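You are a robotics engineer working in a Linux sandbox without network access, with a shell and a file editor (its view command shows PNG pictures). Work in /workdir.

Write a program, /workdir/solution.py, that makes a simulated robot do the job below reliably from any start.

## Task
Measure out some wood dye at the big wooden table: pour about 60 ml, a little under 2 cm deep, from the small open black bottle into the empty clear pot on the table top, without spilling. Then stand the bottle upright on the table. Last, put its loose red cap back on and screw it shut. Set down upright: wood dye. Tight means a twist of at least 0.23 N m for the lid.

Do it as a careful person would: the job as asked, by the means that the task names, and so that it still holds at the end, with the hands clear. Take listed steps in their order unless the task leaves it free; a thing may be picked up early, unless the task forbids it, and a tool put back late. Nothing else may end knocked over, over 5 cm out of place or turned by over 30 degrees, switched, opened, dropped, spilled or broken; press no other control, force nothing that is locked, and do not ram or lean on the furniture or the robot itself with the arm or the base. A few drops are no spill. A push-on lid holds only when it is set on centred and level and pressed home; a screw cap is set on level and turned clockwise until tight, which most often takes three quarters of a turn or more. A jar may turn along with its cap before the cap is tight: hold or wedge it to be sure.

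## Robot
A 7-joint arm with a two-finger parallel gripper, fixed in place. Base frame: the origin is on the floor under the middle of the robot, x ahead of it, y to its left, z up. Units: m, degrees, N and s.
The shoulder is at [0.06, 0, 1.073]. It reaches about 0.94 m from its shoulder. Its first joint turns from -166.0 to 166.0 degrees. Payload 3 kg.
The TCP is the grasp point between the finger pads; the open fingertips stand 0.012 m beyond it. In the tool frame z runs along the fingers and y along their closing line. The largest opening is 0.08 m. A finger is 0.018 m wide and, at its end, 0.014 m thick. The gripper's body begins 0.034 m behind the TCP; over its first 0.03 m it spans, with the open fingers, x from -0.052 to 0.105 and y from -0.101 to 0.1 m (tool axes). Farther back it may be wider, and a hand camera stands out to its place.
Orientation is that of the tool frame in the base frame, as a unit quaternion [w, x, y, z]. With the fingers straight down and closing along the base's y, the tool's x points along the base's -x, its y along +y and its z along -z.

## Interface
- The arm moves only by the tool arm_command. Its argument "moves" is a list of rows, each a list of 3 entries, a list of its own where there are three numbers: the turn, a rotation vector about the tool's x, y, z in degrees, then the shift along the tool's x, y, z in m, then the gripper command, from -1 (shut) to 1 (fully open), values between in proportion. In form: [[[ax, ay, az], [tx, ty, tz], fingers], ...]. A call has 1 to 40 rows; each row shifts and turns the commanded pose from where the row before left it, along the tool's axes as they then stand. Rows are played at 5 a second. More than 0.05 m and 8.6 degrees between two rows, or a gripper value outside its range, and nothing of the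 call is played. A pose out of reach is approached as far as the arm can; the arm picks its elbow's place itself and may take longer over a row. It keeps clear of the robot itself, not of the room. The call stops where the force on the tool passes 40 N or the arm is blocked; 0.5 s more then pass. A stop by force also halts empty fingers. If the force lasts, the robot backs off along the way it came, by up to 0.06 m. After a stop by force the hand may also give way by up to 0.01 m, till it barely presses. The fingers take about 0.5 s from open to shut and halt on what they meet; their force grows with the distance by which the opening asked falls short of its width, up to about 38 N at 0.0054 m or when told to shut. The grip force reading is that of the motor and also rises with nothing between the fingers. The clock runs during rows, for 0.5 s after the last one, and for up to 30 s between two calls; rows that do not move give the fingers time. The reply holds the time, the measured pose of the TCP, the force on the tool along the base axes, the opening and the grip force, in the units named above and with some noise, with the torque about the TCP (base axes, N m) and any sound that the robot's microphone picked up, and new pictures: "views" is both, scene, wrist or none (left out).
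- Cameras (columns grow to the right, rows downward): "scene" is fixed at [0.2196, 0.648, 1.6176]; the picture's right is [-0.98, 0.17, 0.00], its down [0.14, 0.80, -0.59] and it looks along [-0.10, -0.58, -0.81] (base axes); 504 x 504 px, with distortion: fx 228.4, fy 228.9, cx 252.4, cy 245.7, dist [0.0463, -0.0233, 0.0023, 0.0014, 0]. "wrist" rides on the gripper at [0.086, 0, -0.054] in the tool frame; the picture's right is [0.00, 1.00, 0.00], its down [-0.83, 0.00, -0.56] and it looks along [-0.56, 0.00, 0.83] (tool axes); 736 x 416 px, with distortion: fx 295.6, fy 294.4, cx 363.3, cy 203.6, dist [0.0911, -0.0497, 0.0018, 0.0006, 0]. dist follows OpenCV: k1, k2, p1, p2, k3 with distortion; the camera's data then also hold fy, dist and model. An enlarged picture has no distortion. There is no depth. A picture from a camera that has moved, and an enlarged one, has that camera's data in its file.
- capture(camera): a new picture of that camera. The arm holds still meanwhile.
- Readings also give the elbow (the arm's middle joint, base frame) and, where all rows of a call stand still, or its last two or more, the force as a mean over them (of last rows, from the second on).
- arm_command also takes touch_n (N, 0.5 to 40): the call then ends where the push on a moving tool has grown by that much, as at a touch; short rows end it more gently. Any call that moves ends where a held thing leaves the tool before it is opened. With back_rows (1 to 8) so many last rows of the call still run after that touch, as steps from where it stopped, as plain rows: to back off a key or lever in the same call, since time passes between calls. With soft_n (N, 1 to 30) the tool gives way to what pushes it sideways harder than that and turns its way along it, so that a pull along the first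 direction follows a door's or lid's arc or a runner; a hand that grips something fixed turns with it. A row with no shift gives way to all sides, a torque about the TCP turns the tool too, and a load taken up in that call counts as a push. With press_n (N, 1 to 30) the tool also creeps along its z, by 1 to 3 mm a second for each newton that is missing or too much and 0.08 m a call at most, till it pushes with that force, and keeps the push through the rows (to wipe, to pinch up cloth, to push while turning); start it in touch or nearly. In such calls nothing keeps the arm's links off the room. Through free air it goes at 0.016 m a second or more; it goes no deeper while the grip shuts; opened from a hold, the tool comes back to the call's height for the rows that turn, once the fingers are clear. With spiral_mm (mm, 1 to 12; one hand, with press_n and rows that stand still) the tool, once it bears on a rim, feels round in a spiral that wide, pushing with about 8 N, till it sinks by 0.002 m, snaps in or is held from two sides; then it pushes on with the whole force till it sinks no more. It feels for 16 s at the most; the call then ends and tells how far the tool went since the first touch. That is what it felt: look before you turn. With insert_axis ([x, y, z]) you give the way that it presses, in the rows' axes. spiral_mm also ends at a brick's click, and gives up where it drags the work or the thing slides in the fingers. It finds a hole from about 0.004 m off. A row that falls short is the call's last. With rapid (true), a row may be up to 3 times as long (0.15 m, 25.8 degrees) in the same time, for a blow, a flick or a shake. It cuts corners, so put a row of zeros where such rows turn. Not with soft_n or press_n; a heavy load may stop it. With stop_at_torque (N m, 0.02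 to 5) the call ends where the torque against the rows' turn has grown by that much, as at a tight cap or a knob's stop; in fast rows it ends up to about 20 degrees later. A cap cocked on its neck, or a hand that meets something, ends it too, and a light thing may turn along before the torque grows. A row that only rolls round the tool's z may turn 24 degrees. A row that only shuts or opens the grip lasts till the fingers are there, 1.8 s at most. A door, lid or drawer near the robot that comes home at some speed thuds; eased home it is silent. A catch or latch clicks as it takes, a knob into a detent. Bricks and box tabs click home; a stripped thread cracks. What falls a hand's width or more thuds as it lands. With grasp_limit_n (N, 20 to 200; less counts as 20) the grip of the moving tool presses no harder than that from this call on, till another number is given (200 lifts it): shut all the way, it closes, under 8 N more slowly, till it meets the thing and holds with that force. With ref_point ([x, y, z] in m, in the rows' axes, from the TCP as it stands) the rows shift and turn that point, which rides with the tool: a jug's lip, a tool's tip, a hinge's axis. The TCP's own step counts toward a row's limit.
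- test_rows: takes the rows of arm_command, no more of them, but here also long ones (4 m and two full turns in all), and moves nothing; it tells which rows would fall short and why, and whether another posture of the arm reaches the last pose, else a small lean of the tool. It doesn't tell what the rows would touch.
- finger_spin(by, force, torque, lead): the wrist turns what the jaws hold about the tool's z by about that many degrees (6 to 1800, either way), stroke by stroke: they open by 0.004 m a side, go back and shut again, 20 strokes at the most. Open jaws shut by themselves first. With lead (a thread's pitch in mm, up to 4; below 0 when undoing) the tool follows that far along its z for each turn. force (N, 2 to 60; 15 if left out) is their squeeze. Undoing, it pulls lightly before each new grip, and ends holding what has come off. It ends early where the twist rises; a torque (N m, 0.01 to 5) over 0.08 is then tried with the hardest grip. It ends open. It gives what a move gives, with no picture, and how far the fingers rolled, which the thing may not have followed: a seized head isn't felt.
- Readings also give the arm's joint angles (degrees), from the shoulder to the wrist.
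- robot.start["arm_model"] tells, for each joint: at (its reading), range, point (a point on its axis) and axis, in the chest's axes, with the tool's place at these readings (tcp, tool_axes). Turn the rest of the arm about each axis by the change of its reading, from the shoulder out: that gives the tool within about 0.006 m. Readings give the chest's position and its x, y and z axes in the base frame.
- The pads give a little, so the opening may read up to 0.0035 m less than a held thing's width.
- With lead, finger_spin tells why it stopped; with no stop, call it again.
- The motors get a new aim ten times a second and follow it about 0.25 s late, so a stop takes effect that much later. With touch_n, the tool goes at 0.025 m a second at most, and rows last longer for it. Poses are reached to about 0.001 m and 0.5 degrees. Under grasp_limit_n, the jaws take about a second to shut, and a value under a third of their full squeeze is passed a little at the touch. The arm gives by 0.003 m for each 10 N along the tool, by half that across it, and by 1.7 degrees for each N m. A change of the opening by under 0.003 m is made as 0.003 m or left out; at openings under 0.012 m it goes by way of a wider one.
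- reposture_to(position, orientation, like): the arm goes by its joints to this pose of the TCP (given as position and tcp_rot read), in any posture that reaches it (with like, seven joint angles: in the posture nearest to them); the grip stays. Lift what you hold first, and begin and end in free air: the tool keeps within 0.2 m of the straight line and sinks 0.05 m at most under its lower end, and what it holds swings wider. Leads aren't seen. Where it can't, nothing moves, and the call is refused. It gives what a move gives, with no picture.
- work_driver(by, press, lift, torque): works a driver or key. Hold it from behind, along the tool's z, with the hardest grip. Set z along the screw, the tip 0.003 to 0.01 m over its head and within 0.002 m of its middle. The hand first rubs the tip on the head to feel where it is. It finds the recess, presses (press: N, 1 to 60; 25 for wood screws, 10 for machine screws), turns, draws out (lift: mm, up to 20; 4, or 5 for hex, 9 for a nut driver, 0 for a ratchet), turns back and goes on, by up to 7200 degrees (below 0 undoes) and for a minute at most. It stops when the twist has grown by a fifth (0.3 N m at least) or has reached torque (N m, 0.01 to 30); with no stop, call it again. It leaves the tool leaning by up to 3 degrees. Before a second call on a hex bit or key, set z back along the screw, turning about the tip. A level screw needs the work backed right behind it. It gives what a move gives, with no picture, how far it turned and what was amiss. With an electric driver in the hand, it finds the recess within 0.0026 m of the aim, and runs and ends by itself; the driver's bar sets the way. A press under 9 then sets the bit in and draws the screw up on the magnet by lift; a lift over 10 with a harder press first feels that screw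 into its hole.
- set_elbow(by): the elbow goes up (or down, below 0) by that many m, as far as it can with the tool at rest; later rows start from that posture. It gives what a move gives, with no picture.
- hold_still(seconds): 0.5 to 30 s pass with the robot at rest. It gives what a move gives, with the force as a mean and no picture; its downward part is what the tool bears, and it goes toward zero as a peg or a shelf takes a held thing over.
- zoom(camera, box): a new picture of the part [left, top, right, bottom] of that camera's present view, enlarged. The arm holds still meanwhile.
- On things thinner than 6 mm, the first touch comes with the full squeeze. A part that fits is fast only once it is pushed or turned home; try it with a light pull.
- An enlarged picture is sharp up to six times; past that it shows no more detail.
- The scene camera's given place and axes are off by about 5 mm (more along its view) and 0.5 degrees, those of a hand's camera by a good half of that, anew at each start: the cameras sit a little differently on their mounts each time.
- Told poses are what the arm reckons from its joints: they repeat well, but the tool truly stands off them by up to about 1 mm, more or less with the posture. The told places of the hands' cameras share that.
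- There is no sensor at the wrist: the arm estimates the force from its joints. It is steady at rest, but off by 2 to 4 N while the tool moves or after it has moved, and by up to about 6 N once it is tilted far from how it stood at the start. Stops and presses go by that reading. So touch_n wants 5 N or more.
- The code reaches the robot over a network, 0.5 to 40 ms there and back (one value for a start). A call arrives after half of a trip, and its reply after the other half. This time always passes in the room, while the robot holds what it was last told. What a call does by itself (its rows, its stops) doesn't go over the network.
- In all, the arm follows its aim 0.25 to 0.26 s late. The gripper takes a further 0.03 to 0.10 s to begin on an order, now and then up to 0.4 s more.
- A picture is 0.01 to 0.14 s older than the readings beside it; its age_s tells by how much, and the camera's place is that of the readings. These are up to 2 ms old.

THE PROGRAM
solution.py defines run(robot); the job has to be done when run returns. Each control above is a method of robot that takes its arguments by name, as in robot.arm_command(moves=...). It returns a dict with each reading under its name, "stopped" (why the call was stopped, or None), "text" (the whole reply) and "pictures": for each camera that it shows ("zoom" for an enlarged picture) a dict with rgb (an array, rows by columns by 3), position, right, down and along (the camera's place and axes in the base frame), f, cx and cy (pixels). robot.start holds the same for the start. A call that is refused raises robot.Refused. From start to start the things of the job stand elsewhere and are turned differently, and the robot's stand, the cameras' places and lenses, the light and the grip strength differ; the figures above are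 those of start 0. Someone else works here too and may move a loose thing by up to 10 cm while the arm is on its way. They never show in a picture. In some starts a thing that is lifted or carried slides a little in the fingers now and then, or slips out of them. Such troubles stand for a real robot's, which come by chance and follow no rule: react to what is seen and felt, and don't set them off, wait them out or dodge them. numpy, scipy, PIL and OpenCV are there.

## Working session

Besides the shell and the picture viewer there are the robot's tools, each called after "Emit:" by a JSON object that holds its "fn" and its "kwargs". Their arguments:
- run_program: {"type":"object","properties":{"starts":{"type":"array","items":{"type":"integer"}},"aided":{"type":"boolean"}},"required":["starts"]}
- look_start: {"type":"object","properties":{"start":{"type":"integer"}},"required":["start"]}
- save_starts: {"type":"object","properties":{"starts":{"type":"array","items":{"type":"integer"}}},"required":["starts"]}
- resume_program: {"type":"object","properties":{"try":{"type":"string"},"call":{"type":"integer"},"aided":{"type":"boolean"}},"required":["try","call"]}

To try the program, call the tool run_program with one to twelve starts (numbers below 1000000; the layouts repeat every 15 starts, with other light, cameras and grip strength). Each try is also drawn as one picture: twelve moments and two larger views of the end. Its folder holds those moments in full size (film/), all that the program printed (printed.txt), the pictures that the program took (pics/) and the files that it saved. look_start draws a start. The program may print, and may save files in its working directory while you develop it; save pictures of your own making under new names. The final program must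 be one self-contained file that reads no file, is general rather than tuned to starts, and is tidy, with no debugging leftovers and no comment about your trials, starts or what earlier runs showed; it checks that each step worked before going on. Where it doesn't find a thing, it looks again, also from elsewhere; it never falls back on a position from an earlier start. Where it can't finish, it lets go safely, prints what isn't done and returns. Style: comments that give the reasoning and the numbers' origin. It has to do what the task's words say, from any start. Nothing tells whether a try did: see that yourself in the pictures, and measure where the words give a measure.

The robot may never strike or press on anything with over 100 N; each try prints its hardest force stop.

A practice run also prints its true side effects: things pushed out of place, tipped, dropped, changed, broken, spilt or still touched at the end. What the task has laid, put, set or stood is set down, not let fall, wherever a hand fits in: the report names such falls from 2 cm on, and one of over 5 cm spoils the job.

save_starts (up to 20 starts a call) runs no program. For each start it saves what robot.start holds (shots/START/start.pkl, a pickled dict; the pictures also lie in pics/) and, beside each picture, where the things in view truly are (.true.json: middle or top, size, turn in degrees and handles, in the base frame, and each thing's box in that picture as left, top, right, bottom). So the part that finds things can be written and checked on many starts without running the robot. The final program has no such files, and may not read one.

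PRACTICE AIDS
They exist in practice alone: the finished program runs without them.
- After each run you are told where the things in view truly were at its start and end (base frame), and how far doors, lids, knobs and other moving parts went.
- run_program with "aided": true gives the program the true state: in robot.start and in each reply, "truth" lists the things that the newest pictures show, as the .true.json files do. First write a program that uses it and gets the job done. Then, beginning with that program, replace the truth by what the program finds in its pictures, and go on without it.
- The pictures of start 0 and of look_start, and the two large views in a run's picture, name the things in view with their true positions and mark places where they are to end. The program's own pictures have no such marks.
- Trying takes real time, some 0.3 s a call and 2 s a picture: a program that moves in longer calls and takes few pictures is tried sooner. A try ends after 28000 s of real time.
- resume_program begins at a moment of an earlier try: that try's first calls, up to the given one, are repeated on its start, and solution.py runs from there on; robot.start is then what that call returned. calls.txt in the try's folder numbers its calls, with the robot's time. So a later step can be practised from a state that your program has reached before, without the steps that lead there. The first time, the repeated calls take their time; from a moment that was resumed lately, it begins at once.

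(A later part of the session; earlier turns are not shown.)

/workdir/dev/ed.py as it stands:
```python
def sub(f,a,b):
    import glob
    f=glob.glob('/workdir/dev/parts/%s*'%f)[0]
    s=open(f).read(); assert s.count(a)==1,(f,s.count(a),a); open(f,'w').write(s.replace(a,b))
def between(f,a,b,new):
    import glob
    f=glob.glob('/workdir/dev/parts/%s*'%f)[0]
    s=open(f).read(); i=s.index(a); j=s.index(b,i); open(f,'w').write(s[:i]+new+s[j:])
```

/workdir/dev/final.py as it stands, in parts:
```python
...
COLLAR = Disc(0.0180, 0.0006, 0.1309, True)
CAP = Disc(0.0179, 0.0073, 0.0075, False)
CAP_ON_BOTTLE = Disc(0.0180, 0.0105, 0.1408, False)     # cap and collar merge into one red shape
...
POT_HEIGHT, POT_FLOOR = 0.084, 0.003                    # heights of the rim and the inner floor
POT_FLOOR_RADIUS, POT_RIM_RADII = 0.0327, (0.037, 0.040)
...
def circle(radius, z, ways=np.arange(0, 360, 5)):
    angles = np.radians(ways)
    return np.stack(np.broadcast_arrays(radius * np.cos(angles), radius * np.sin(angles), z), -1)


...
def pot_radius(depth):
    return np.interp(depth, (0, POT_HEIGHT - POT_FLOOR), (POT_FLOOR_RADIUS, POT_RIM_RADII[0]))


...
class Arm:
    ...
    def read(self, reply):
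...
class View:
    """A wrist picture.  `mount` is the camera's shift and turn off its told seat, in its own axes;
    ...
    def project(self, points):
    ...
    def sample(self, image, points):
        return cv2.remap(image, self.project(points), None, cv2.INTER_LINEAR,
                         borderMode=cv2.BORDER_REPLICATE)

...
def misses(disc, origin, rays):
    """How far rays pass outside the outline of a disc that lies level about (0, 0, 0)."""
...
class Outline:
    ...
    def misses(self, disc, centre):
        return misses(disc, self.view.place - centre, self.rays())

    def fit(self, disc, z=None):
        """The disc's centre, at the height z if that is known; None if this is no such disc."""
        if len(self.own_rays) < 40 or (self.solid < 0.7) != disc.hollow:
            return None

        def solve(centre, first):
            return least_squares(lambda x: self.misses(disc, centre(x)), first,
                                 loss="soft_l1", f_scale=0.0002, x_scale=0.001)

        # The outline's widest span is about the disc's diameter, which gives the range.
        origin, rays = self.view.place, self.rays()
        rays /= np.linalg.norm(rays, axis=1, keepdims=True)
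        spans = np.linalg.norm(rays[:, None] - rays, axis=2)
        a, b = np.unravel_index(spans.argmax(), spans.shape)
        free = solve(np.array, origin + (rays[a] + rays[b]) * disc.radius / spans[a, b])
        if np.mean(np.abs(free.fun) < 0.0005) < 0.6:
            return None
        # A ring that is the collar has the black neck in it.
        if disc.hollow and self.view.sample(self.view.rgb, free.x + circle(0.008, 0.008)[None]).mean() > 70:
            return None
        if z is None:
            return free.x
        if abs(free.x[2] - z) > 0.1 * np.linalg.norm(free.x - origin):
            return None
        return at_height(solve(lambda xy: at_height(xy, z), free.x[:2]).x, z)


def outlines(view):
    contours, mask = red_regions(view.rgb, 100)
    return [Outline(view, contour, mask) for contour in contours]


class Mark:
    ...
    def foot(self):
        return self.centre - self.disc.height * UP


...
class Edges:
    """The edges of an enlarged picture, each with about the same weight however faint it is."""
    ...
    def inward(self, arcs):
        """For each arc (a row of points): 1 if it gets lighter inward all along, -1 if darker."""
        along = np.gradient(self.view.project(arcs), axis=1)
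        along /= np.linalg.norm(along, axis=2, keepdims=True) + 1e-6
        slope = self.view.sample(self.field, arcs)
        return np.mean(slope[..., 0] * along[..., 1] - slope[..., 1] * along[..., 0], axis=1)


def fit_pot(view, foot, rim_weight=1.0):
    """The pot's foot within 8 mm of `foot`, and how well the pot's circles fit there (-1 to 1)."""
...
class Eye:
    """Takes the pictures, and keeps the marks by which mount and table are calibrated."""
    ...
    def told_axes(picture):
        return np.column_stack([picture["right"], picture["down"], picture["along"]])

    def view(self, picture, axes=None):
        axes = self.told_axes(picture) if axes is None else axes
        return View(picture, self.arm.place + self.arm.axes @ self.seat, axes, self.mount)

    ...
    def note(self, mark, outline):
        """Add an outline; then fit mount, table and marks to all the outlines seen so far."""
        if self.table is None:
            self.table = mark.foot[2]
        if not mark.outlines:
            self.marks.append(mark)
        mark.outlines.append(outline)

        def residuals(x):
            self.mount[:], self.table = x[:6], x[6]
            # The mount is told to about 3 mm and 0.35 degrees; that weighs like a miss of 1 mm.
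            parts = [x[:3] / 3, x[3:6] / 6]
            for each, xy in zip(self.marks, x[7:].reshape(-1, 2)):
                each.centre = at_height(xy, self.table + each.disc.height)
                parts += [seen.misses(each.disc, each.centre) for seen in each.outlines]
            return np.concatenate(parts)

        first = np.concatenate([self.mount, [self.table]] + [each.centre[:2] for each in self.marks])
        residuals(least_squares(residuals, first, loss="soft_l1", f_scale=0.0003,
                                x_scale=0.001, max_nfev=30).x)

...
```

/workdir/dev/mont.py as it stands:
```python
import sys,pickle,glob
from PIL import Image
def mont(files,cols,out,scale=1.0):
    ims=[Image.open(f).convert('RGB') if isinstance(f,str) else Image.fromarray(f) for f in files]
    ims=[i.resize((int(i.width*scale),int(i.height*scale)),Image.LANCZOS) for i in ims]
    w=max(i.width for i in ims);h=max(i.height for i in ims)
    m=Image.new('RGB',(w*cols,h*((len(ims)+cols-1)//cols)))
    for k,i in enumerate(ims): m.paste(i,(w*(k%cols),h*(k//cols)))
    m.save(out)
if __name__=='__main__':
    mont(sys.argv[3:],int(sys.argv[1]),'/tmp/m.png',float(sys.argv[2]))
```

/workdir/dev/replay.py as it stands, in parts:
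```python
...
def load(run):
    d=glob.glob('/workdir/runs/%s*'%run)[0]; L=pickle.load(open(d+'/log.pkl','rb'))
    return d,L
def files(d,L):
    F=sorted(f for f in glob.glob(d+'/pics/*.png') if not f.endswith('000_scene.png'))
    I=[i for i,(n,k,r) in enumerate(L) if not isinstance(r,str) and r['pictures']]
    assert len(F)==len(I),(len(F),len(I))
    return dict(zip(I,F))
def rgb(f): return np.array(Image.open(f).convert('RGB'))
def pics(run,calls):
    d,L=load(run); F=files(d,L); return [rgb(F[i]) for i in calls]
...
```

Emit:
{"fn": "run_program", "kwargs": {"starts": [3,8,9,10,11,12,13,14], "aided": true}}

```text
start 3: the program ran to its end; ended at 36 s after 43 calls; force stops 0; side effects: none; picture: runs/025_start3/film.png
truly, at the start (base frame, m): wood dye bottle middle [0.458, 0.477, 0.944], turned -177.0 degrees; odds pot middle [0.61, 0.265, 0.912], turned -18.0 degrees; main table top [0.896, 0.423, 0.87], turned -45.0 degrees
truly, at the end (base frame, m): wood dye bottle middle [0.458, 0.477, 0.944], turned -177.0 degrees; odds pot middle [0.61, 0.265, 0.912], turned -18.0 degrees; main table top [0.896, 0.423, 0.87], turned -45.0 degrees; release spray can middle [0.58, 0.439, 0.945], turned -165.0 degrees; work cap middle [0.525, 0.805, 1.076]; rag middle [0.597, 0.609, 0.892], its own corners [[0.659, 0.553, 0.871], [0.535, 0.515, 0.871], [0.535, 0.612, 0.878], [0.684, 0.611, 0.877]], 23% lying open; lid middle [0.495, 0.396, 0.878], turned -135.0 degrees; rag middle [0.416, 0.699, 0.895], its own corners [[0.447, 0.665, 0.871], [0.314, 0.646, 0.878], [0.378, 0.633, 0.924], [0.539, 0.688, 0.876]], 16% lying open; bench vice jaw middle [0.488, 0.872, 1.006], slid to 0.0 (shut -0.014, open 0.036)
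truly, parts that move: bench vice jaw slides from -14 (shut) to 36 (open) mm: 0 at the start, 0 to 0 on the way, 0 at the end
Setback: the bottle is not where it was.
Setback: the bottle is not where it was.
Setback: the arm fell short of a pose.
Setback: the arm fell short of a pose.
Setback: the arm fell short of a pose.
Setback: the arm fell short of a pose.
Setback: the arm fell short of a pose.
Setback: the arm fell short of a pose.
Not done: measuring out the dye and standing the bottle; putting the cap on; screwing it down; tightening it; taking the hand away.

start 8: the program crashed; ended at 30 s after 52 calls; force stops 0; side effects: none; picture: runs/025_start8/film.png
truly, at the start (base frame, m): wood dye bottle middle [0.438, 0.502, 0.944], turned -17.0 degrees; odds pot middle [0.645, 0.26, 0.912], turned 121.0 degrees; main table top [0.896, 0.423, 0.87], turned -45.0 degrees
truly, at the end (base frame, m): wood dye bottle middle [0.438, 0.502, 0.944], turned -17.0 degrees; odds pot middle [0.645, 0.26, 0.912], turned 121.0 degrees; main table top [0.896, 0.423, 0.87], turned -45.0 degrees; release spray can middle [0.58, 0.439, 0.945], turned -165.0 degrees; lid middle [0.495, 0.396, 0.878], turned -135.0 degrees; rag middle [0.597, 0.609, 0.892], its own corners [[0.659, 0.553, 0.871], [0.535, 0.515, 0.871], [0.535, 0.612, 0.878], [0.684, 0.611, 0.877]], 23% lying open
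truly, parts that move: dial stand arm turns from -60 (shut) to 60 (open) degrees: -0 at the start, -0 to -0 on the way, -0 at the end
Setback: the bottle is not where it was.
Setback: the bottle is not where it was.
Setback: the bottle is not where it was.
Traceback (most recent call last):
  File "solution.py", line 1309, in run
    try: _run(_Rec(robot))
         ~~~~^^^^^^^^^^^^^
  File "solution.py", line 1254, in run
    while steps and job.persist(*steps[0][:2]):
                    ~~~~~~~~~~~^^^^^^^^^^^^^^^
  File "solution.py", line 1239, in persist
    self.let_go()
    ~~~~~~~~~~~^^
  File "solution.py", line 1230, in let_go
    arm.move((within_reach(self.above(arm.aim[0], self.ceiling + 0.03), 1), arm.aim[1]))
                                                  ~~~~~~~~~~~~~^~~~~~
TypeError: unsupported operand type(s) for +: 'NoneType' and 'float'

start 9: the program ran to its end; ended at 373 s after 265 calls; force stops 2, the hardest at 40 N; side effects: none; picture: runs/025_start9/film.png
truly, at the start (base frame, m): wood dye bottle middle [0.38, 0.511, 0.944], turned -169.0 degrees; odds pot middle [0.542, 0.264, 0.912], turned 130.0 degrees; main table top [0.826, 0.422, 0.87], turned -45.0 degrees; release spray can middle [0.509, 0.438, 0.945], turned -165.0 degrees; lid middle [0.424, 0.396, 0.878], turned -135.0 degrees
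truly, at the end (base frame, m): wood dye bottle middle [0.38, 0.513, 0.944], turned 33.0 degrees; odds pot middle [0.542, 0.264, 0.912], turned 129.0 degrees; main table top [0.826, 0.422, 0.87], turned -45.0 degrees; lid middle [0.38, 0.513, 1.014], turned 3.0 degrees; release spray can middle [0.509, 0.438, 0.945], turned -165.0 degrees; work cap middle [0.454, 0.805, 1.076]; rag middle [0.527, 0.608, 0.892], its own corners [[0.588, 0.553, 0.871], [0.464, 0.515, 0.871], [0.464, 0.612, 0.878], [0.613, 0.611, 0.877]], 23% lying open; rag middle [0.345, 0.699, 0.895], its own corners [[0.376, 0.665, 0.871], [0.243, 0.646, 0.878], [0.307, 0.633, 0.924], [0.468, 0.688, 0.876]], 16% lying open; rag middle [0.214, 0.633, 0.872], its own corners [[0.164, 0.734, 0.871], [0.103, 0.646, 0.871], [0.267, 0.535, 0.871], [0.315, 0.628, 0.871]], 100% lying open; bench vice jaw middle [0.418, 0.872, 1.006], slid to 0.0 (shut -0.014, open 0.036)
truly, parts that move: bench vice jaw slides from -14 (shut) to 36 (open) mm: 0 at the start, 0 to 0 on the way, 0 at the end; bench vice screw turns from -1260 (shut) to 3240 (open) degrees: 0 at the start, 0 to 0 on the way, 0 at the end
The pot holds 57 ml.
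The cap stood on the rim.
Done.

start 10: the program ran to its end; ended at 360 s after 242 calls; force stops 2, the hardest at 42 N; side effects: none; picture: runs/025_start10/film.png
truly, at the start (base frame, m): wood dye bottle middle [0.475, 0.529, 0.944], turned 151.0 degrees; odds pot middle [0.696, 0.266, 0.912], turned -72.0 degrees; main table top [0.932, 0.458, 0.87], turned -45.0 degrees; release spray can middle [0.615, 0.474, 0.945], turned -165.0 degrees; lid middle [0.53, 0.431, 0.878], turned -135.0 degrees
truly, at the end (base frame, m): wood dye bottle middle [0.481, 0.534, 0.944], turned -30.0 degrees; odds pot middle [0.696, 0.266, 0.912], turned -72.0 degrees; main table top [0.932, 0.458, 0.87], turned -45.0 degrees; lid middle [0.481, 0.534, 1.014], turned 46.0 degrees; release spray can middle [0.615, 0.474, 0.945], turned -165.0 degrees; work cap middle [0.56, 0.841, 1.076]; rag middle [0.633, 0.644, 0.892], its own corners [[0.694, 0.589, 0.871], [0.57, 0.551, 0.871], [0.57, 0.647, 0.878], [0.719, 0.646, 0.877]], 23% lying open; rag middle [0.451, 0.734, 0.895], its own corners [[0.482, 0.7, 0.871], [0.349, 0.681, 0.878], [0.413, 0.668, 0.924], [0.574, 0.723, 0.876]], 16% lying open; rag middle [0.32, 0.668, 0.872], its own corners [[0.27, 0.77, 0.871], [0.21, 0.681, 0.871], [0.373, 0.571, 0.871], [0.421, 0.664, 0.871]], 100% lying open
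truly, parts that move: bench vice jaw slides from -14 (shut) to 36 (open) mm: 0 at the start, 0 to 0 on the way, 0 at the end
The pot holds 62 ml.
Done.

start 11: the program ran to its end; ended at 492 s after 377 calls; force stops 2, the hardest at 41 N; side effects: none; picture: runs/025_start11/film.png
truly, at the start (base frame, m): wood dye bottle middle [0.442, 0.472, 0.944], turned -78.0 degrees; odds pot middle [0.616, 0.197, 0.912], turned -31.0 degrees; main table top [0.861, 0.387, 0.87], turned -45.0 degrees; lid middle [0.46, 0.361, 0.878], turned -135.0 degrees; release spray can middle [0.544, 0.403, 0.945], turned -165.0 degrees; rag middle [0.249, 0.597, 0.872], its own corners [[0.2, 0.699, 0.871], [0.139, 0.611, 0.871], [0.302, 0.5, 0.871], [0.35, 0.593, 0.871]], 100% lying open
truly, at the end (base frame, m): wood dye bottle middle [0.441, 0.493, 0.944], turned 125.0 degrees; odds pot middle [0.616, 0.197, 0.912], turned -31.0 degrees; main table top [0.861, 0.387, 0.87], turned -45.0 degrees; lid middle [0.441, 0.493, 1.014], turned -6.0 degrees; release spray can middle [0.544, 0.403, 0.945], turned -165.0 degrees; work cap middle [0.49, 0.77, 1.076]; rag middle [0.562, 0.573, 0.892], its own corners [[0.623, 0.518, 0.871], [0.5, 0.48, 0.871], [0.5, 0.577, 0.878], [0.649, 0.575, 0.877]], 23% lying open; rag middle [0.38, 0.664, 0.895], its own corners [[0.411, 0.63, 0.871], [0.279, 0.61, 0.878], [0.342, 0.598, 0.924], [0.504, 0.652, 0.876]], 16% lying open; rag middle [0.249, 0.597, 0.872], its own corners [[0.2, 0.699, 0.871], [0.139, 0.611, 0.871], [0.302, 0.5, 0.871], [0.35, 0.593, 0.871]], 100% lying open; bench vice jaw middle [0.453, 0.837, 1.006], slid to 0.0 (shut -0.014, open 0.036); round file middle [0.782, 0.499, 0.884],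 turned -50.0 degrees
truly, parts that move: bench vice jaw slides from -14 (shut) to 36 (open) mm: 0 at the start, 0 to 0 on the way, 0 at the end; bench vice screw turns from -1260 (shut) to 3240 (open) degrees: 0 at the start, 0 to 0 on the way, 0 at the end
The pot holds 64 ml.
The cap stood on the rim.
The cap stood on the rim.
The cap stood on the rim.
Setback: the cap does not go on the neck.
The cap stood on the rim.
The cap stood on the rim.
Done.

start 12: the program ran to its end; ended at 377 s after 264 calls; force stops 2, the hardest at 42 N; side effects: none; picture: runs/025_start12/film.png
truly, at the start (base frame, m): wood dye bottle middle [0.68, 0.092, 0.944], turned 169.0 degrees; odds pot middle [0.61, -0.162, 0.912], turned -113.0 degrees; main table top [0.932, -0.285, 0.87], turned -90.0 degrees; lid middle [0.63, -0.02, 0.878], turned 180.0 degrees; release spray can middle [0.72, -0.05, 0.945], turned 150.0 degrees
truly, at the end (base frame, m): wood dye bottle middle [0.678, 0.108, 0.944], turned 13.0 degrees; odds pot middle [0.61, -0.162, 0.912], turned -113.0 degrees; main table top [0.932, -0.285, 0.87], turned -90.0 degrees; lid middle [0.678, 0.108, 1.014], turned 28.0 degrees; release spray can middle [0.72, -0.05, 0.945], turned 150.0 degrees; work cap middle [0.941, 0.248, 1.076]; rag middle [0.788, 0.25, 0.895], its own corners [[0.786, 0.204, 0.871], [0.679, 0.284, 0.878], [0.715, 0.23, 0.924], [0.867, 0.155, 0.876]], 16% lying open; rag middle [0.853, 0.057, 0.892], its own corners [[0.857, -0.025, 0.871], [0.743, 0.036, 0.871], [0.811, 0.104, 0.878], [0.915, -0.002, 0.877]], 23% lying open; rag middle [0.649, 0.296, 0.872], its own corners [[0.685, 0.403, 0.871], [0.58, 0.383, 0.871], [0.617, 0.19, 0.871], [0.717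, 0.221, 0.871]], 100% lying open; bench vice jaw middle [0.962, 0.321, 1.006], slid to 0.0 (shut -0.014, open 0.036)
truly, parts that move: bench vice jaw slides from -14 (shut) to 36 (open) mm: 0 at the start, 0 to 0 on the way, 0 at the end; bench vice screw turns from -1260 (shut) to 3240 (open) degrees: 0 at the start, 0 to 0 on the way, 0 at the end
The level in the pot can't be read; the amount is judged by the tilt alone.
The cap stood on the rim.
Done.

start 13: the program ran to its end; ended at 363 s after 246 calls; force stops 2, the hardest at 42 N; side effects: none; picture: runs/025_start13/film.png
truly, at the start (base frame, m): wood dye bottle middle [0.408, 0.412, 0.944], turned -3.0 degrees; odds pot middle [0.642, 0.178, 0.912], turned 38.0 degrees; main table top [0.896, 0.352, 0.87], turned -45.0 degrees; release spray can middle [0.58, 0.368, 0.945], turned -165.0 degrees; lid middle [0.495, 0.325, 0.878], turned -135.0 degrees; rusty steel bar middle [0.749, 0.241, 0.876], turned -65.0 degrees; brass plate middle [0.757, 0.106, 0.873], turned -50.0 degrees
truly, at the end (base frame, m): wood dye bottle middle [0.392, 0.432, 0.944], turned -149.0 degrees; odds pot middle [0.642, 0.178, 0.912], turned 38.0 degrees; main table top [0.896, 0.352, 0.87], turned -45.0 degrees; lid middle [0.392, 0.432, 1.014], turned 47.0 degrees; release spray can middle [0.58, 0.368, 0.945], turned -165.0 degrees; work cap middle [0.525, 0.735, 1.076]; rag middle [0.416, 0.628, 0.895], its own corners [[0.447, 0.594, 0.871], [0.314, 0.575, 0.878], [0.378, 0.562, 0.924], [0.539, 0.617, 0.876]], 16% lying open; rag middle [0.284, 0.562, 0.872], its own corners [[0.235, 0.664, 0.871], [0.174, 0.575, 0.871], [0.338, 0.465, 0.871], [0.386, 0.558, 0.871]],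 100% lying open; rag middle [0.597, 0.538, 0.892], its own corners [[0.659, 0.483, 0.871], [0.535, 0.445, 0.871], [0.535, 0.542, 0.878], [0.684, 0.54, 0.877]], 23% lying open; bench vice jaw middle [0.488, 0.801, 1.006], slid to 0.0 (shut -0.014, open 0.036)
truly, parts that move: bench vice jaw slides from -14 (shut) to 36 (open) mm: 0 at the start, 0 to 0 on the way, 0 at the end
The pot holds 62 ml.
Done.

start 14: the program ran to its end; ended at 56 s after 114 calls; force stops 0; side effects: none; picture: runs/025_start14/film.png
truly, at the start (base frame, m): wood dye bottle middle [0.486, 0.504, 0.944], turned -122.0 degrees; odds pot middle [0.66, 0.232, 0.912], turned -1.0 degrees; main table top [0.896, 0.423, 0.87], turned -45.0 degrees; brass plate middle [0.757, 0.177, 0.873], turned -50.0 degrees
truly, at the end (base frame, m): wood dye bottle middle [0.486, 0.504, 0.944], turned -122.0 degrees; odds pot middle [0.66, 0.232, 0.912], turned -1.0 degrees; main table top [0.896, 0.423, 0.87], turned -45.0 degrees
Setback: it found no way there; nothing moved.
Setback: it found no way there; nothing moved.
Setback: it found no way there; nothing moved.
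Setback: it found no way there; nothing moved.
Setback: it found no way there; nothing moved.
Setback: it found no way there; nothing moved.
Not done: measuring out the dye and standing the bottle; putting the cap on; screwing it down; tightening it.
```

```bash
cd /workdir; python3 dev/ev.py 025
```

```text
025_start3 | ml  | rip  max 0.0 | seat  | twist  | #23 follow SETBACK the bottle is not where it was | #23 survey SETBACK the bottle is not where it was | #37 follow SETBACK the bottle is not where it was | #37 survey SETBACK the bottle is not where it was
025_start8 | ml  | rip  max 0.0 | seat  | twist  | #18 follow SETBACK the bottle is not where it was | #18 survey SETBACK the bottle is not where it was | #43 follow SETBACK the bottle is not where it was | #43 survey SETBACK the bottle is not where it was
025_start9 | ml 57.2@88.64/88.45 | rip 3.1 12.6 11.4 max 12.6 | seat 0.1627 0.1534 | total [246, 257, 257] | twist 0.16 0.18
025_start10 | ml 14.2@81.3/81.1 61.5@85.85/85.97 | rip 2.2 1.8 6.9 max 5.1 | seat 0.153 | total [243, 257, 257] | twist 0.16 0.23
025_start11 | ml 36.9@83.47/83.71 64.3@86.29/86.19 | rip 3.6 5.8 10.3 max 5.8 | seat 0.1626 0.1629 0.1626 0.1625 0.1625 0.1532 | total [245, 258, 257] | twist 0.22 0.18
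025_start12 | ml  | rip 3.3 9.1 18.6 max 9.1 | seat 0.1623 0.153 | total [245, 258, 258] | twist 0.16 0.24
025_start13 | ml 25.8@83.83/83.59 61.5@87.28/87.54 | rip 2.9 2.8 11.2 max 3.7 | seat 0.1538 | total [245, 257, 256] | twist 0.15 0.16
025_start14 | ml  | rip  max 0.0 | seat  | twist 
```

```bash
cd /workdir; for s in 3 8; do head -12 runs/025_start$s/notes.txt | cut -c1-140; done; head -8 runs/025_start14/notes.txt | cut -c1-140; cat > /tmp/c.py <<'E'
exec(open('/workdir/dev/replay.py').read())
for run,n in (('025_start3',44),('025_start14',22)):
    d,L=load(run)
    for i,(name,k,r) in enumerate(L[:n]):
        if name in('start','reposture_to') or (name=='arm_command' and i>36):
            print(i,name,np.round(k.get('position',[]),3).tolist(),k.get('like'),r if isinstance(r,str) else (r['position'],r['joint angles']))
mont(pics('025_start3',[20,23,37])+pics('025_start8',[16,18,43]),3,'/tmp/m.png',0.6)
E
python3 /tmp/c.py | cut -c1-230
```

```text
#3 find [461.4 478.2 995.8]
#7 follow collar [ 457.2  480.4 1001. ] [ 2.5 -0.7] table 0.8701 [-0.2 -0.2 -0.1 -2.1  4.2 -1. ]
#11 follow collar [ 458.5  476.6 1000.6] [-3.8 -1.1] table 0.8697 [-4.2  0.2  0.2 -2.4  4.6 -1.5]
#17 follow collar [458.3 476.7 998.5] [-1.  -0.1] table 0.8676 [-4.9 -0.8  1.3 -2.   7.2  2.3]
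#18 find [495.7 394.8 875.1]
#23 follow SETBACK the bottle is not where it was
#23 survey SETBACK the bottle is not where it was
#28 find None
#33 find [ 813.2  484.6 1217.2]
#37 follow SETBACK the bottle is not where it was
#37 survey SETBACK the bottle is not where it was
#38 move SETBACK the arm fell short of a pose
#7 find None
#14 find [ 377.8   -1.5 1288.5]
#18 follow SETBACK the bottle is not where it was
#18 survey SETBACK the bottle is not where it was
#26 find None
#35 find [588.9 491.5 741.6]
#39 follow collar [587.5 458.7 743.6] [2.6 9.3] table 0.6127 [ -0.   -1.1  -0.5   0.4 -28.2 -27.8]
#43 follow SETBACK the bottle is not where it was
#43 survey SETBACK the bottle is not where it was
#47 find [ 156.9  309.9 1042.1]
#51 follow SETBACK the bottle is not where it was
#51 survey SETBACK the bottle is not where it was
#5 find None
#13 find None
#24 find None
#32 find None
#40 find None
#46 find None
#52 find None
#58 find None
0 start [] None ([0.1018, 0.5064, 1.2867], [71.9, -7.9, 12.1, 95.6, 1.6, 92.1, 83.9])
4 reposture_to [0.378, 0.477, 1.19] [56.322986956336635, 0.0, 0.0, 105.0, 0.0, 75.0, 50.0] ([0.379, 0.4774, 1.1897], [56.4, 1.9, -0.1, 98.7, 0.1, 79.2, 49.8])
8 reposture_to [0.473, 0.399, 1.195] [43.99042737673687, 0.0, 0.0, 105.0, 0.0, 75.0, -50.0] ([0.4732, 0.3989, 1.1954], [47.0, 2.2, -3.2, 97.5, 0.4, 80.5, -50.0])
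12 reposture_to [0.333, 0.519, 1.197] [62.2403872143595, -15.0, 0.0, 125.0, -15.0, 35.0, -165.0] ([0.3329, 0.5192, 1.1974], [58.1, -11.8, 5.4, 124.7, -15.8, 35.3, -151.4])
29 reposture_to [0.317, 0.332, 1.195] [52.30386916994197, 0.0, 0.0, 105.0, 0.0, 75.0, 0.0] ([0.3169, 0.332, 1.1945], [49.1, -25.5, 2.6, 126.5, 1.2, 78.8, -1.1])
34 reposture_to [0.535, 0.514, 1.231] [47.30546686213309, 0.0, 0.0, 105.0, 0.0, 75.0, 50.0] ([0.5347, 0.5141, 1.231], [47.3, 36.0, 0.0, 42.4, 0.1, 101.7, 49.9])
38 arm_command [] None ([0.5342, 0.5146, 1.2465], [47.3, 45.2, 0.0, 23.5, 0.0, 110.9, 49.9])
39 arm_command [] None ([0.5337, 0.514, 1.247], [47.3, 43.5, 0.1, 26.6, 0.0, 109.7, 50.0])
40 arm_command [] None ([0.5336, 0.5139, 1.2484], [47.3, 43.4, 0.1, 26.6, 0.0, 109.7, 50.0])
41 arm_command [] None ([0.5325, 0.5127, 1.2509], [47.3, 43.7, 0.1, 25.5, 0.0, 110.4, 50.0])
42 arm_command [] None ([0.5315, 0.5122, 1.2528], [47.3, 43.0, 0.1, 26.6, 0.0, 110.1, 50.0])
43 arm_command [] None ([0.5314, 0.5107, 1.2548], [47.3, 42.7, 0.1, 26.7, 0.0, 110.2, 49.9])
0 start [] None ([0.5377, -0.0182, 1.1991], [-0.5, -15.1, -1.5, 116.3, -0.4, 78.8, -1.9])
6 reposture_to [0.48, -0.016, 1.199] [-2.18186953135032, 0.0, 0.0, 105.0, 0.0, 75.0, 0.0] ([0.4798, -0.0156, 1.1985], [-0.9, -25.4, -1.0, 125.8, -0.5, 79.5, 0.7])
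14 reposture_to [0.413, 0.228, 1.199] [32.81813046864968, 0.0, 0.0, 105.0, 0.0, 75.0, 0.0] ([0.4127, 0.2278, 1.199], [31.6, -25.2, 0.9, 125.5, 0.5, 79.9, -0.3])Traceback (most recent call last):
  File "/tmp/c.py", line 7, in <module>
    mont(pics('025_start3',[20,23,37])+pics('025_start8',[16,18,43]),3,'/tmp/m.png',0.6)
         ~~~~^^^^^^^^^^^^^^^^^^^^^^^^^
  File "<string>", line 20, in pics
KeyError: 20
```

```bash
cd /workdir; cat >> dev/replay.py <<'E'
def listing(run,a=0,b=10**9):
    d,L=load(run); return [(i,L[i][0][0]) for i in files(d,L) if a<=i<=b]
E
cat > /tmp/c.py <<'E'
exec(open('/workdir/dev/replay.py').read())
print(listing('025_start3',0,37),listing('025_start8',0,18),listing('025_start14',0,24))
mont(pics('025_start3',[21,23,33])+pics('025_start8',[2,7,10,14])+pics('025_start14',[2,16]),3,'/tmp/m.png',0.6)
E
python3 /tmp/c.py | cut -c1-700
```

```text
[(0, 's'), (2, 'c'), (3, 'z'), (7, 'z'), (11, 'z'), (15, 'c'), (17, 'z'), (18, 'z'), (21, 'c'), (23, 'z'), (26, 'c'), (27, 'z'), (28, 'z'), (32, 'c'), (33, 'z'), (37, 'z')] [(0, 's'), (2, 'c'), (3, 'z'), (4, 'z'), (5, 'z'), (6, 'z'), (7, 'z'), (11, 'c'), (12, 'z'), (13, 'z'), (14, 'z'), (18, 'z')] [(0, 's'), (2, 'c'), (3, 'z'), (4, 'z'), (5, 'z'), (9, 'c'), (10, 'z'), (11, 'z'), (12, 'z'), (13, 'z'), (17, 'c'), (18, 'z'), (19, 'z'), (20, 'z'), (21, 'z'), (22, 'z'), (23, 'z'), (24, 'z')]Traceback (most recent call last):
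  File "/tmp/c.py", line 3, in <module>
    mont(pics('025_start3',[21,23,33])+pics('025_start8',[2,7,10,14])+pics('025_start14',[2,16]),3,'/tmp/m.png',0.6)
                                       ~~~~^^^^^^^^^^^^^^^^^^^^^^^^^^
  File "<string>", line 20, in pics
KeyError: 10
```

```bash
cd /workdir; cat > /tmp/c.py <<'E'
exec(open('/workdir/dev/replay.py').read())
mont(pics('025_start3',[21,23,33])+pics('025_start8',[2,11,14])+pics('025_start14',[17,18,19]),3,'/tmp/m.png',0.6)
E
python3 /tmp/c.py | cut -c1-700
```

```text
(no output)
```

View /tmp/m.png

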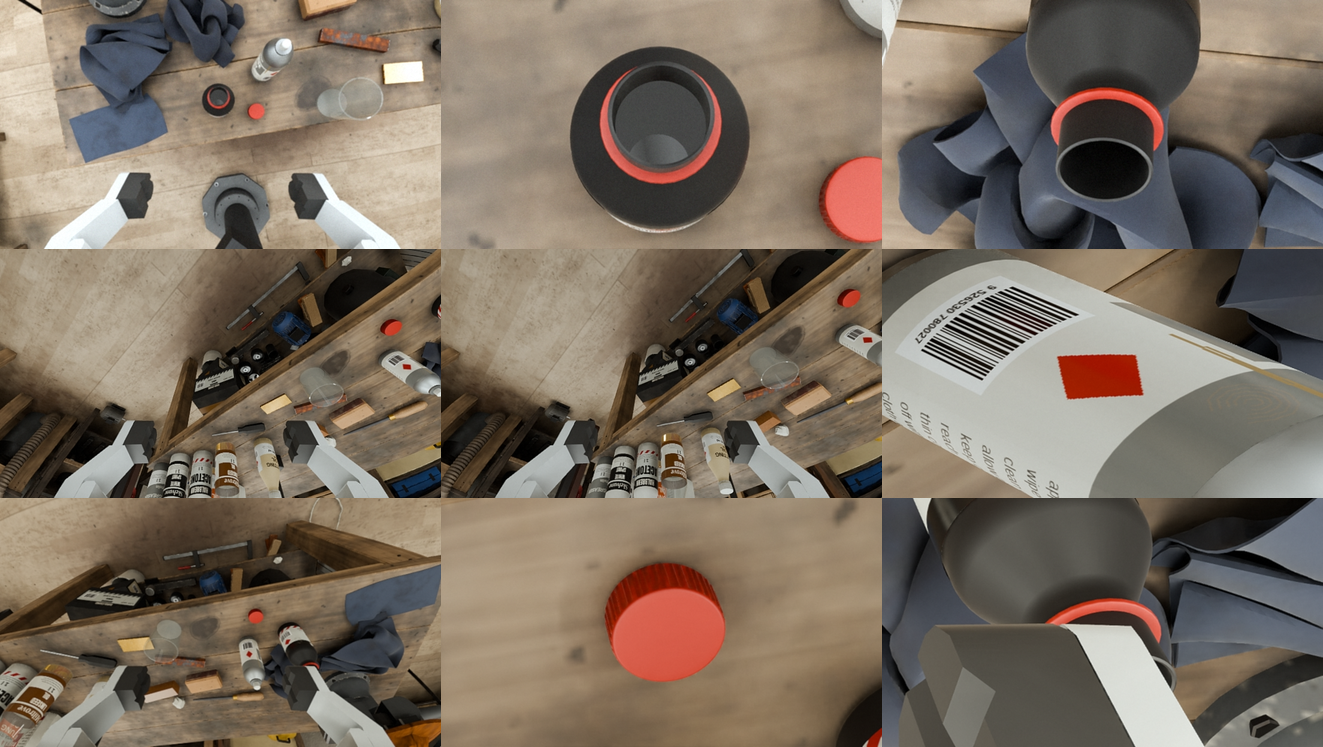

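```bash
cd /workdir; cat > /tmp/c.py <<'E'
exec(open('/workdir/dev/replay.py').read())
rows=[]
for d in sorted(glob.glob('/workdir/runs/02[45]_*')):
    run=d.split('/')[-1]; d,L=load(run); F=files(d,L); T={}
    for i,(n,k,r) in enumerate(L):
        if isinstance(r,str): continue
        for t in r.get('truth',[]):
            if t['name']!='lid' or abs(t['size'][0]-0.036)<0.001: T[t['name']]=t
        if 'finger_gap' in r: gap=r['finger_gap']
        if n!='zoom' or 0.05<gap<0.0595 and T['wood dye bottle']['centre'][2]>0.946: continue
        pic=dict(r['pictures']['zoom'],rgb=rgb(F[i])); v=View(pic,np.array(pic['position']),Eye.told_axes(pic),np.zeros(6))
        for o in outlines(v):
            if len(o.own_rays)<40: continue
            for name,disc in (('collar',COLLAR),('cap',CAP),('capped',CAP_ON_BOTTLE)):
                if (o.solid<0.7)!=disc.hollow: continue
                origin,rays=v.place,o.rays(); rays/=np.linalg.norm(rays,axis=1,keepdims=True)
                sp=np.linalg.norm(rays[:,None]-rays,axis=2); a,b=np.unravel_index(sp.argmax(),sp.shape)
                first=origin+(rays[a]+rays[b])*disc.radius/sp[a,b]; r0=np.linalg.norm(first-origin)
                f=least_squares(lambda x:o.misses(disc,x)*r0/np.linalg.norm(x-origin),first,loss='soft_l1',f_scale=0.0002,x_scale=0.001,max_nfev=50)
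                B=np.array(T['wood dye bottle']['centre']); C=np.array(T['lid']['centre']) if 'lid' in T else np.zeros(3)
                capped=np.linalg.norm(C-B)<0.075
                true={'collar':B+[0,0,0.057],'cap':C,'capped':B+[0,0,0.067]}[name]
                ok=np.linalg.norm(f.x-true)<0.1*r0 and capped==(name=='capped')
                dark=v.sample(v.rgb,f.x+circle(0.024,-0.022)[None]).mean(2); neck=v.sample(v.rgb,f.x+circle(0.008,0.008)[None]).mean()
                rows.append((name,ok,run,i,np.linalg.norm(f.x-origin)/r0,np.mean(abs(f.fun)<0.0003),np.mean(abs(f.fun)<0.0005),o.solid,np.median(dark),neck,r0,(f.x[2]-true[2])/r0,gap))
pickle.dump(rows,open('/tmp/rows.pkl','wb'))
np.set_printoptions(precision=2)
for name in ('collar','cap','capped'):
    A=np.array([r[4:] for r in rows if r[0]==name and r[1]]); print(name,len(A),'\n min',A.min(0),'\n p5 ',np.percentile(A,5,axis=0),'\n max',A.max(0))
    for r in sorted([r for r in rows if r[0]==name and not r[1] and name!='capped' and r[6]>0.6 and r[-1]>0.04 and 0.8<r[4]<1.4 and (name=='collar' or r[3]<60)],key=lambda r:-r[5])[:9]: print('   false',r[2],r[3],np.array(r[4:]))
E
python3 /tmp/c.py
```

```text
collar 132 
 min [ 0.74  0.87  0.93  0.23 35.83  1.1   0.06 -0.08  0.03] 
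 p5  [ 1.01  0.94  0.99  0.24 37.88  4.66  0.1  -0.07  0.03] 
 max [  1.04   1.     1.     0.59  82.5  166.53   0.69   0.06   0.08]
   false 025_start11 67 [ 1.03  1.    1.    0.43 66.   60.9   0.07 -0.05  0.08]
cap 76 
 min [ 0.19  0.15  0.25  0.73 49.   50.19  0.09 -0.08  0.03] 
 p5  [ 0.59  0.85  0.92  0.94 56.08 59.58  0.1  -0.08  0.03] 
 max [  1.1    1.     1.     0.99 154.   178.12   1.81   0.08   0.08]
   false 025_start14 3 [  1.08   1.     1.     0.99 101.67  97.6    0.52   1.67   0.08]
   false 025_start8 12 [  1.08   1.     1.     0.99 131.83 127.93   0.55   1.59   0.08]
   false 025_start8 23 [  1.08   1.     1.     0.99 139.5  141.64   0.71   1.23   0.08]
   false 025_start14 10 [  1.08   0.99   1.     0.99 126.   122.66   0.53   1.66   0.08]
   false 025_start8 3 [  1.08   0.99   1.     0.99 106.83 101.73   0.56   1.55   0.08]
   false 025_start8 43 [  1.08   0.98   1.     0.99 145.83 147.53   0.41  -0.61   0.08]
   false 025_start12 53 [ 1.1   0.86  0.91  0.85 44.67 86.92  0.19  0.69  0.08]
   false 024_start7 53 [  1.07   0.83   0.87   0.82 147.33 115.75   0.17   0.82   0.08]
   false 024_start0 56 [ 1.07  0.8   0.91  0.84 35.67 80.44  0.17  0.82  0.08]
capped 21 
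 min [  1.16   0.94   1.     0.99  40.83 108.44   0.11  -0.1    0.01] 
 p5  [  1.16   0.96   1.     0.99  45.5  112.6    0.11  -0.1    0.01] 
 max [  1.17   1.     1.     0.99  82.   148.41   0.12   0.03   0.06]
```

```bash
cd /workdir; python3 - <<'E'
exec(open('/workdir/dev/ed.py').read())
between('3','''        def solve(centre, first):''','''        if z is None:
            return free.x''','''        # The outline's widest span is about the disc's diameter, which gives the range.
        origin, rays = self.view.place, self.rays()
        rays /= np.linalg.norm(rays, axis=1, keepdims=True)
        spans = np.linalg.norm(rays[:, None] - rays, axis=2)
        a, b = np.unravel_index(spans.argmax(), spans.shape)
        rough = origin + (rays[a] + rays[b]) * disc.radius / spans[a, b]

        def farther(centre):
            return np.linalg.norm(centre - origin) / np.linalg.norm(rough - origin)

        def solve(centre, first):
            return least_squares(lambda x: self.misses(disc, centre(x)) / farther(centre(x)), first,
                                 loss="soft_l1", f_scale=0.0002, x_scale=0.001, max_nfev=50)

        # A true disc fits to 0.3 mm nearly all round.  Its thickness adds up to a sixth to the
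        # span; a fit nearer than the span says is of a scrap, whose range can't be trusted.
        free = solve(np.array, rough)
        if np.mean(np.abs(free.fun) < 0.0003) < 0.7 or not 0.95 < farther(free.x) < 1.25:
            return None
''')
sub('3',"> 0.1 * np.linalg.norm(free.x - origin)","> 0.15 * np.linalg.norm(free.x - origin)")
sub('4','''        if self.table is None:
            self.table = mark.foot[2]
        if not mark.outlines:
            self.marks.append(mark)
        mark.outlines.append(outline)
''','''        if not mark.outlines:
            self.marks.append(mark)
        mark.outlines.append(outline)
        if self.table is None:
            self.table = mark.foot[2]
            return
''')
E
grep -E "liquid_depth|ripple|tip_to|fit_pot" runs/025_start12/notes.txt | tail -18 | cut -c1-60 | paste - - -; grep -E "liquid_depth|ripple|tip_to" runs/025_start9/notes.txt | tail -13 | cut -c1-60 | paste - - -
```

```text
#133 fit_pot [-0.2  0.1] 0.4026	#135 tip_to 76.03 75.99	#137 tip_to 80.03 80.14
#139 ripple 2.956	#141 tip_to 82.03 82.05	#143 ripple 3.341
#145 tip_to 84.03 83.93	#147 ripple 9.074	#149 tip_to 85.53 85.55
#156 fit_pot [ 3.1 -2. ] 0.6714	#156 liquid_depth None	#163 fit_pot [-0.2  0.1] 0.4145
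#165 tip_to 83.55 83.45	#167 tip_to 87.55 87.56	#169 ripple 18.55
#171 tip_to 89.05 88.89	#178 fit_pot [ 2.8 -2. ] 0.6152	#178 liquid_depth None
#138 tip_to 79.86 79.85	#140 ripple 2.94	#142 tip_to 81.86 81.91
#144 ripple 3.079	#146 tip_to 83.86 83.65	#148 ripple 12.56
#150 tip_to 85.36 85.14	#157 liquid_depth None	#166 tip_to 83.14 83
#168 tip_to 87.14 87.1	#170 ripple 11.36	#172 tip_to 88.64 88.45
#179 liquid_depth 57.28		
```

```bash
cd /workdir; cat > /tmp/c.py <<'E'
exec(open('/workdir/dev/replay.py').read())
n=open('/workdir/runs/025_start12/notes.txt').read().splitlines(); e=[int(x.split()[0][1:]) for x in n if 'liquid_depth' in x][0]
n=open('/workdir/runs/025_start9/notes.txt').read().splitlines(); e9=[int(x.split()[0][1:]) for x in n if 'liquid_depth' in x][0]
mont(pics('025_start12',[e,156,178])+pics('025_start9',[e9,157,179]),3,'/tmp/m.png',0.75)
E
python3 /tmp/c.py | cut -c1-700
```

```text
(no output)
```

View /tmp/m.png

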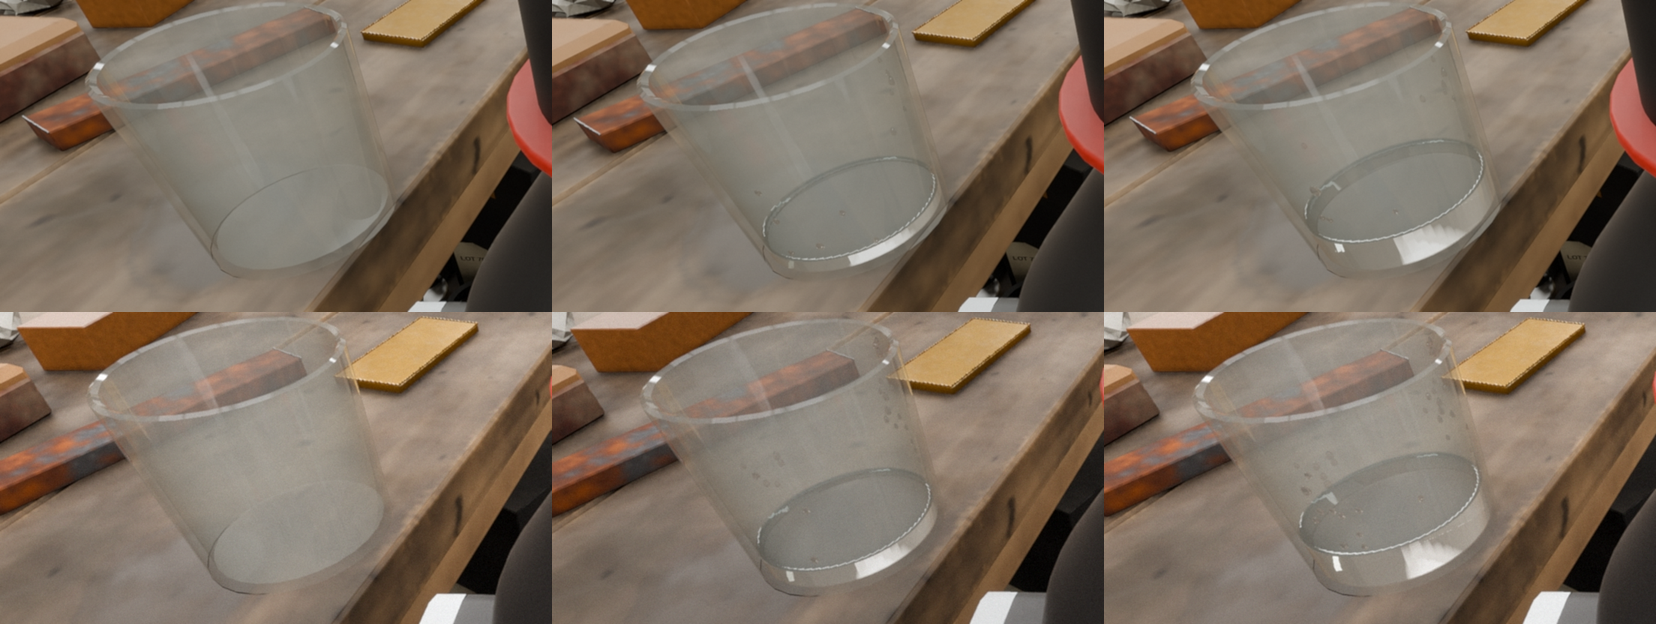

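```bash
cd /workdir; cat > dev/gauge.py <<'E'
exec(open('/workdir/dev/replay.py').read())
import io,contextlib
def collect(run):
    d,L=load(run); F=files(d,L); N=open(d+'/notes.txt').read().splitlines(); out=[]
    import re
    num=lambda s:[float(x) for x in re.findall(r'-?\d+\.?\d*(?:e[-+]?\d+)?',s)]
    tilt=None
    for n in N:
        i=int(n.split()[0][1:]); k=n.split()[1]
        if k=='follow' and 'SETBACK' not in n: mount=np.array(num(n.split('table')[1])[1:7])/1000
        if k=='survey' and 'SETBACK' not in n: pot=np.array(num(n.split('pot')[1])[:3])/1000
        if k=='tip_to' and 'SETBACK' not in n: tilt=max(tilt or 0,num(n.split('tip_to')[1])[1])
        if k=='liquid_depth':
            s=L[0][2]; R=lambda r:Rotation.from_quat(np.roll(r['tcp_rot'],-1)).as_matrix()
            seat=(s['pictures']['wrist']['position']-np.array(s['position']))@R(s); r=L[i-1][2]
            pic=dict(L[i][2]['pictures']['zoom'],rgb=rgb(F[i]))
            out.append(dict(run=run,i=i,tilt=tilt,pot=pot,pic=pic,place=np.array(r['position'])+R(r)@seat,mount=mount))
    return out
def V(g): return View(g['pic'],g['place'],Eye.told_axes(g['pic']),g['mount'])
def allruns(pat): return [collect(d.split('/')[-1]) for d in sorted(glob.glob('/workdir/runs/'+pat))]
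def ring(im,v,pts,c):
    for p in v.project(pts): cv2.circle(im,(int(p[0]*16),int(p[1]*16)),16,c,-1,cv2.LINE_AA,4)
E
cat > /tmp/c.py <<'E'
exec(open('/workdir/dev/gauge.py').read())
import matplotlib; matplotlib.use('Agg'); import matplotlib.pyplot as plt
R=[r for r in allruns('02[345]_*') if r]
fig,ax=plt.subplots(len(R),2,figsize=(16,1.6*len(R))); ims=[]
for r,a in zip(R,ax):
    v=V(r[0]); f,s=fit_pot(v,r[0]['pot']); fl,s2=fit_pot(v,f,0); print(r[0]['run'],(f-r[0]['pot'])*1000,(fl-f)*1000,round(s,2),round(s2,2),np.degrees(np.arcsin((v.place-f)[2]/np.linalg.norm(v.place-f))).round())
    if r[0]['run'][-2:] in('12','t9','13'):
        im=v.rgb.copy(); ring(im,v,fl+circle(POT_FLOOR_RADIUS,POT_FLOOR),(255,0,0)); ring(im,v,f+circle(POT_FLOOR_RADIUS,POT_FLOOR),(0,255,0)); ring(im,v,f+circle(0.04,POT_HEIGHT),(0,255,0)); ims.append(im[:,100:560])
    for g,b in zip(r[-2:],a):
        v=V(g); E=Edges(v,1.2); D=np.arange(-0.004,0.03,0.0001); tw=np.degrees(np.arctan2(*(v.place-fl)[1::-1]))
        for way,c in((tw,'b'),(tw+180,'r')):
            b.plot(D*1000,E.inward(fl+circle(pot_radius(D)[:,None],POT_FLOOR+D[:,None],way+np.linspace(-60,60,58))),c)
        b.set_ylim(-1,1); b.grid(); b.text(22,0.6,'%s %.1f'%(g['run'],g['tilt']))
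plt.tight_layout(); plt.savefig('/tmp/p.png',dpi=70); mont(ims,3,'/tmp/m.png',1)
E
python3 /tmp/c.py
```

```text
Traceback (most recent call last):
  File "/tmp/c.py", line 2, in <module>
    import matplotlib; matplotlib.use('Agg'); import matplotlib.pyplot as plt
    ^^^^^^^^^^^^^^^^^
ModuleNotFoundError: No module named 'matplotlib'
```

View /tmp/m.png

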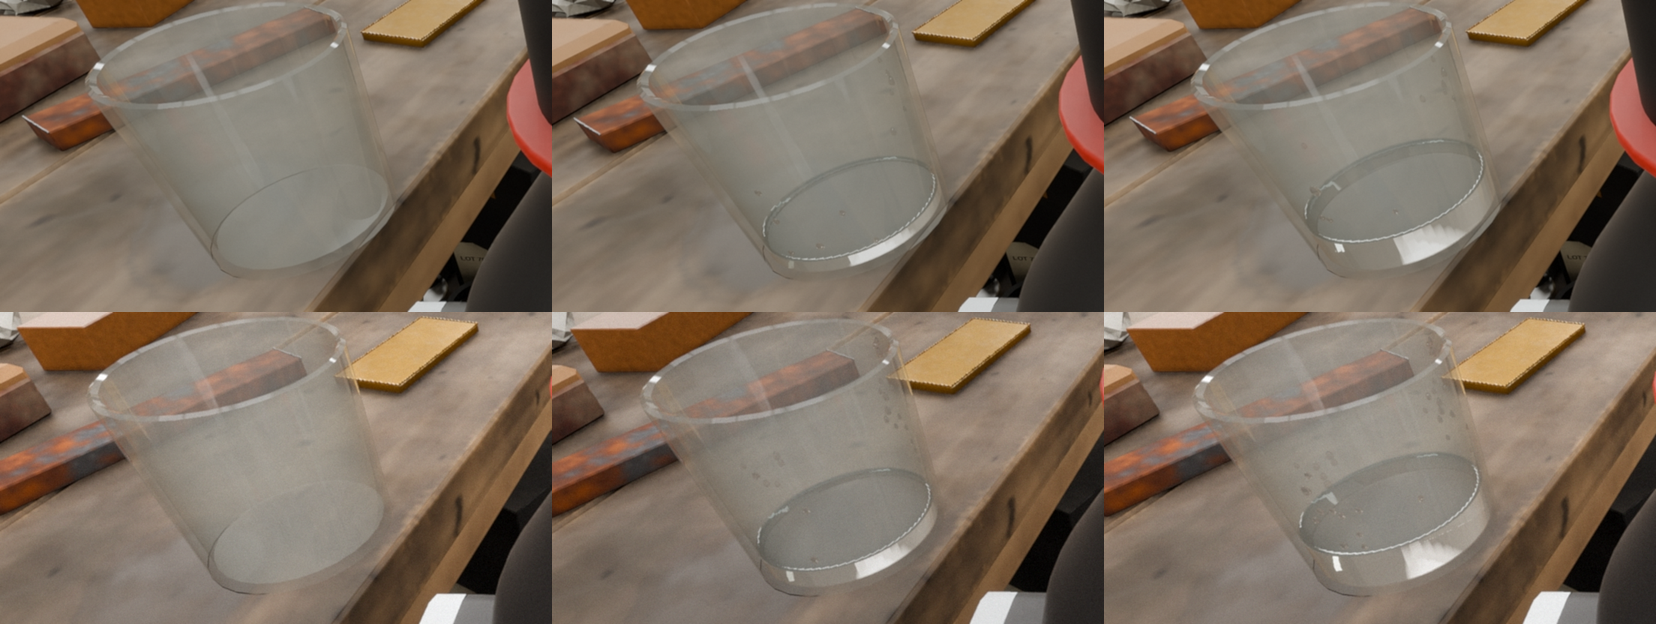

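View /tmp/p.png

```text
The path /tmp/p.png does not exist. Please provide a valid path.
```

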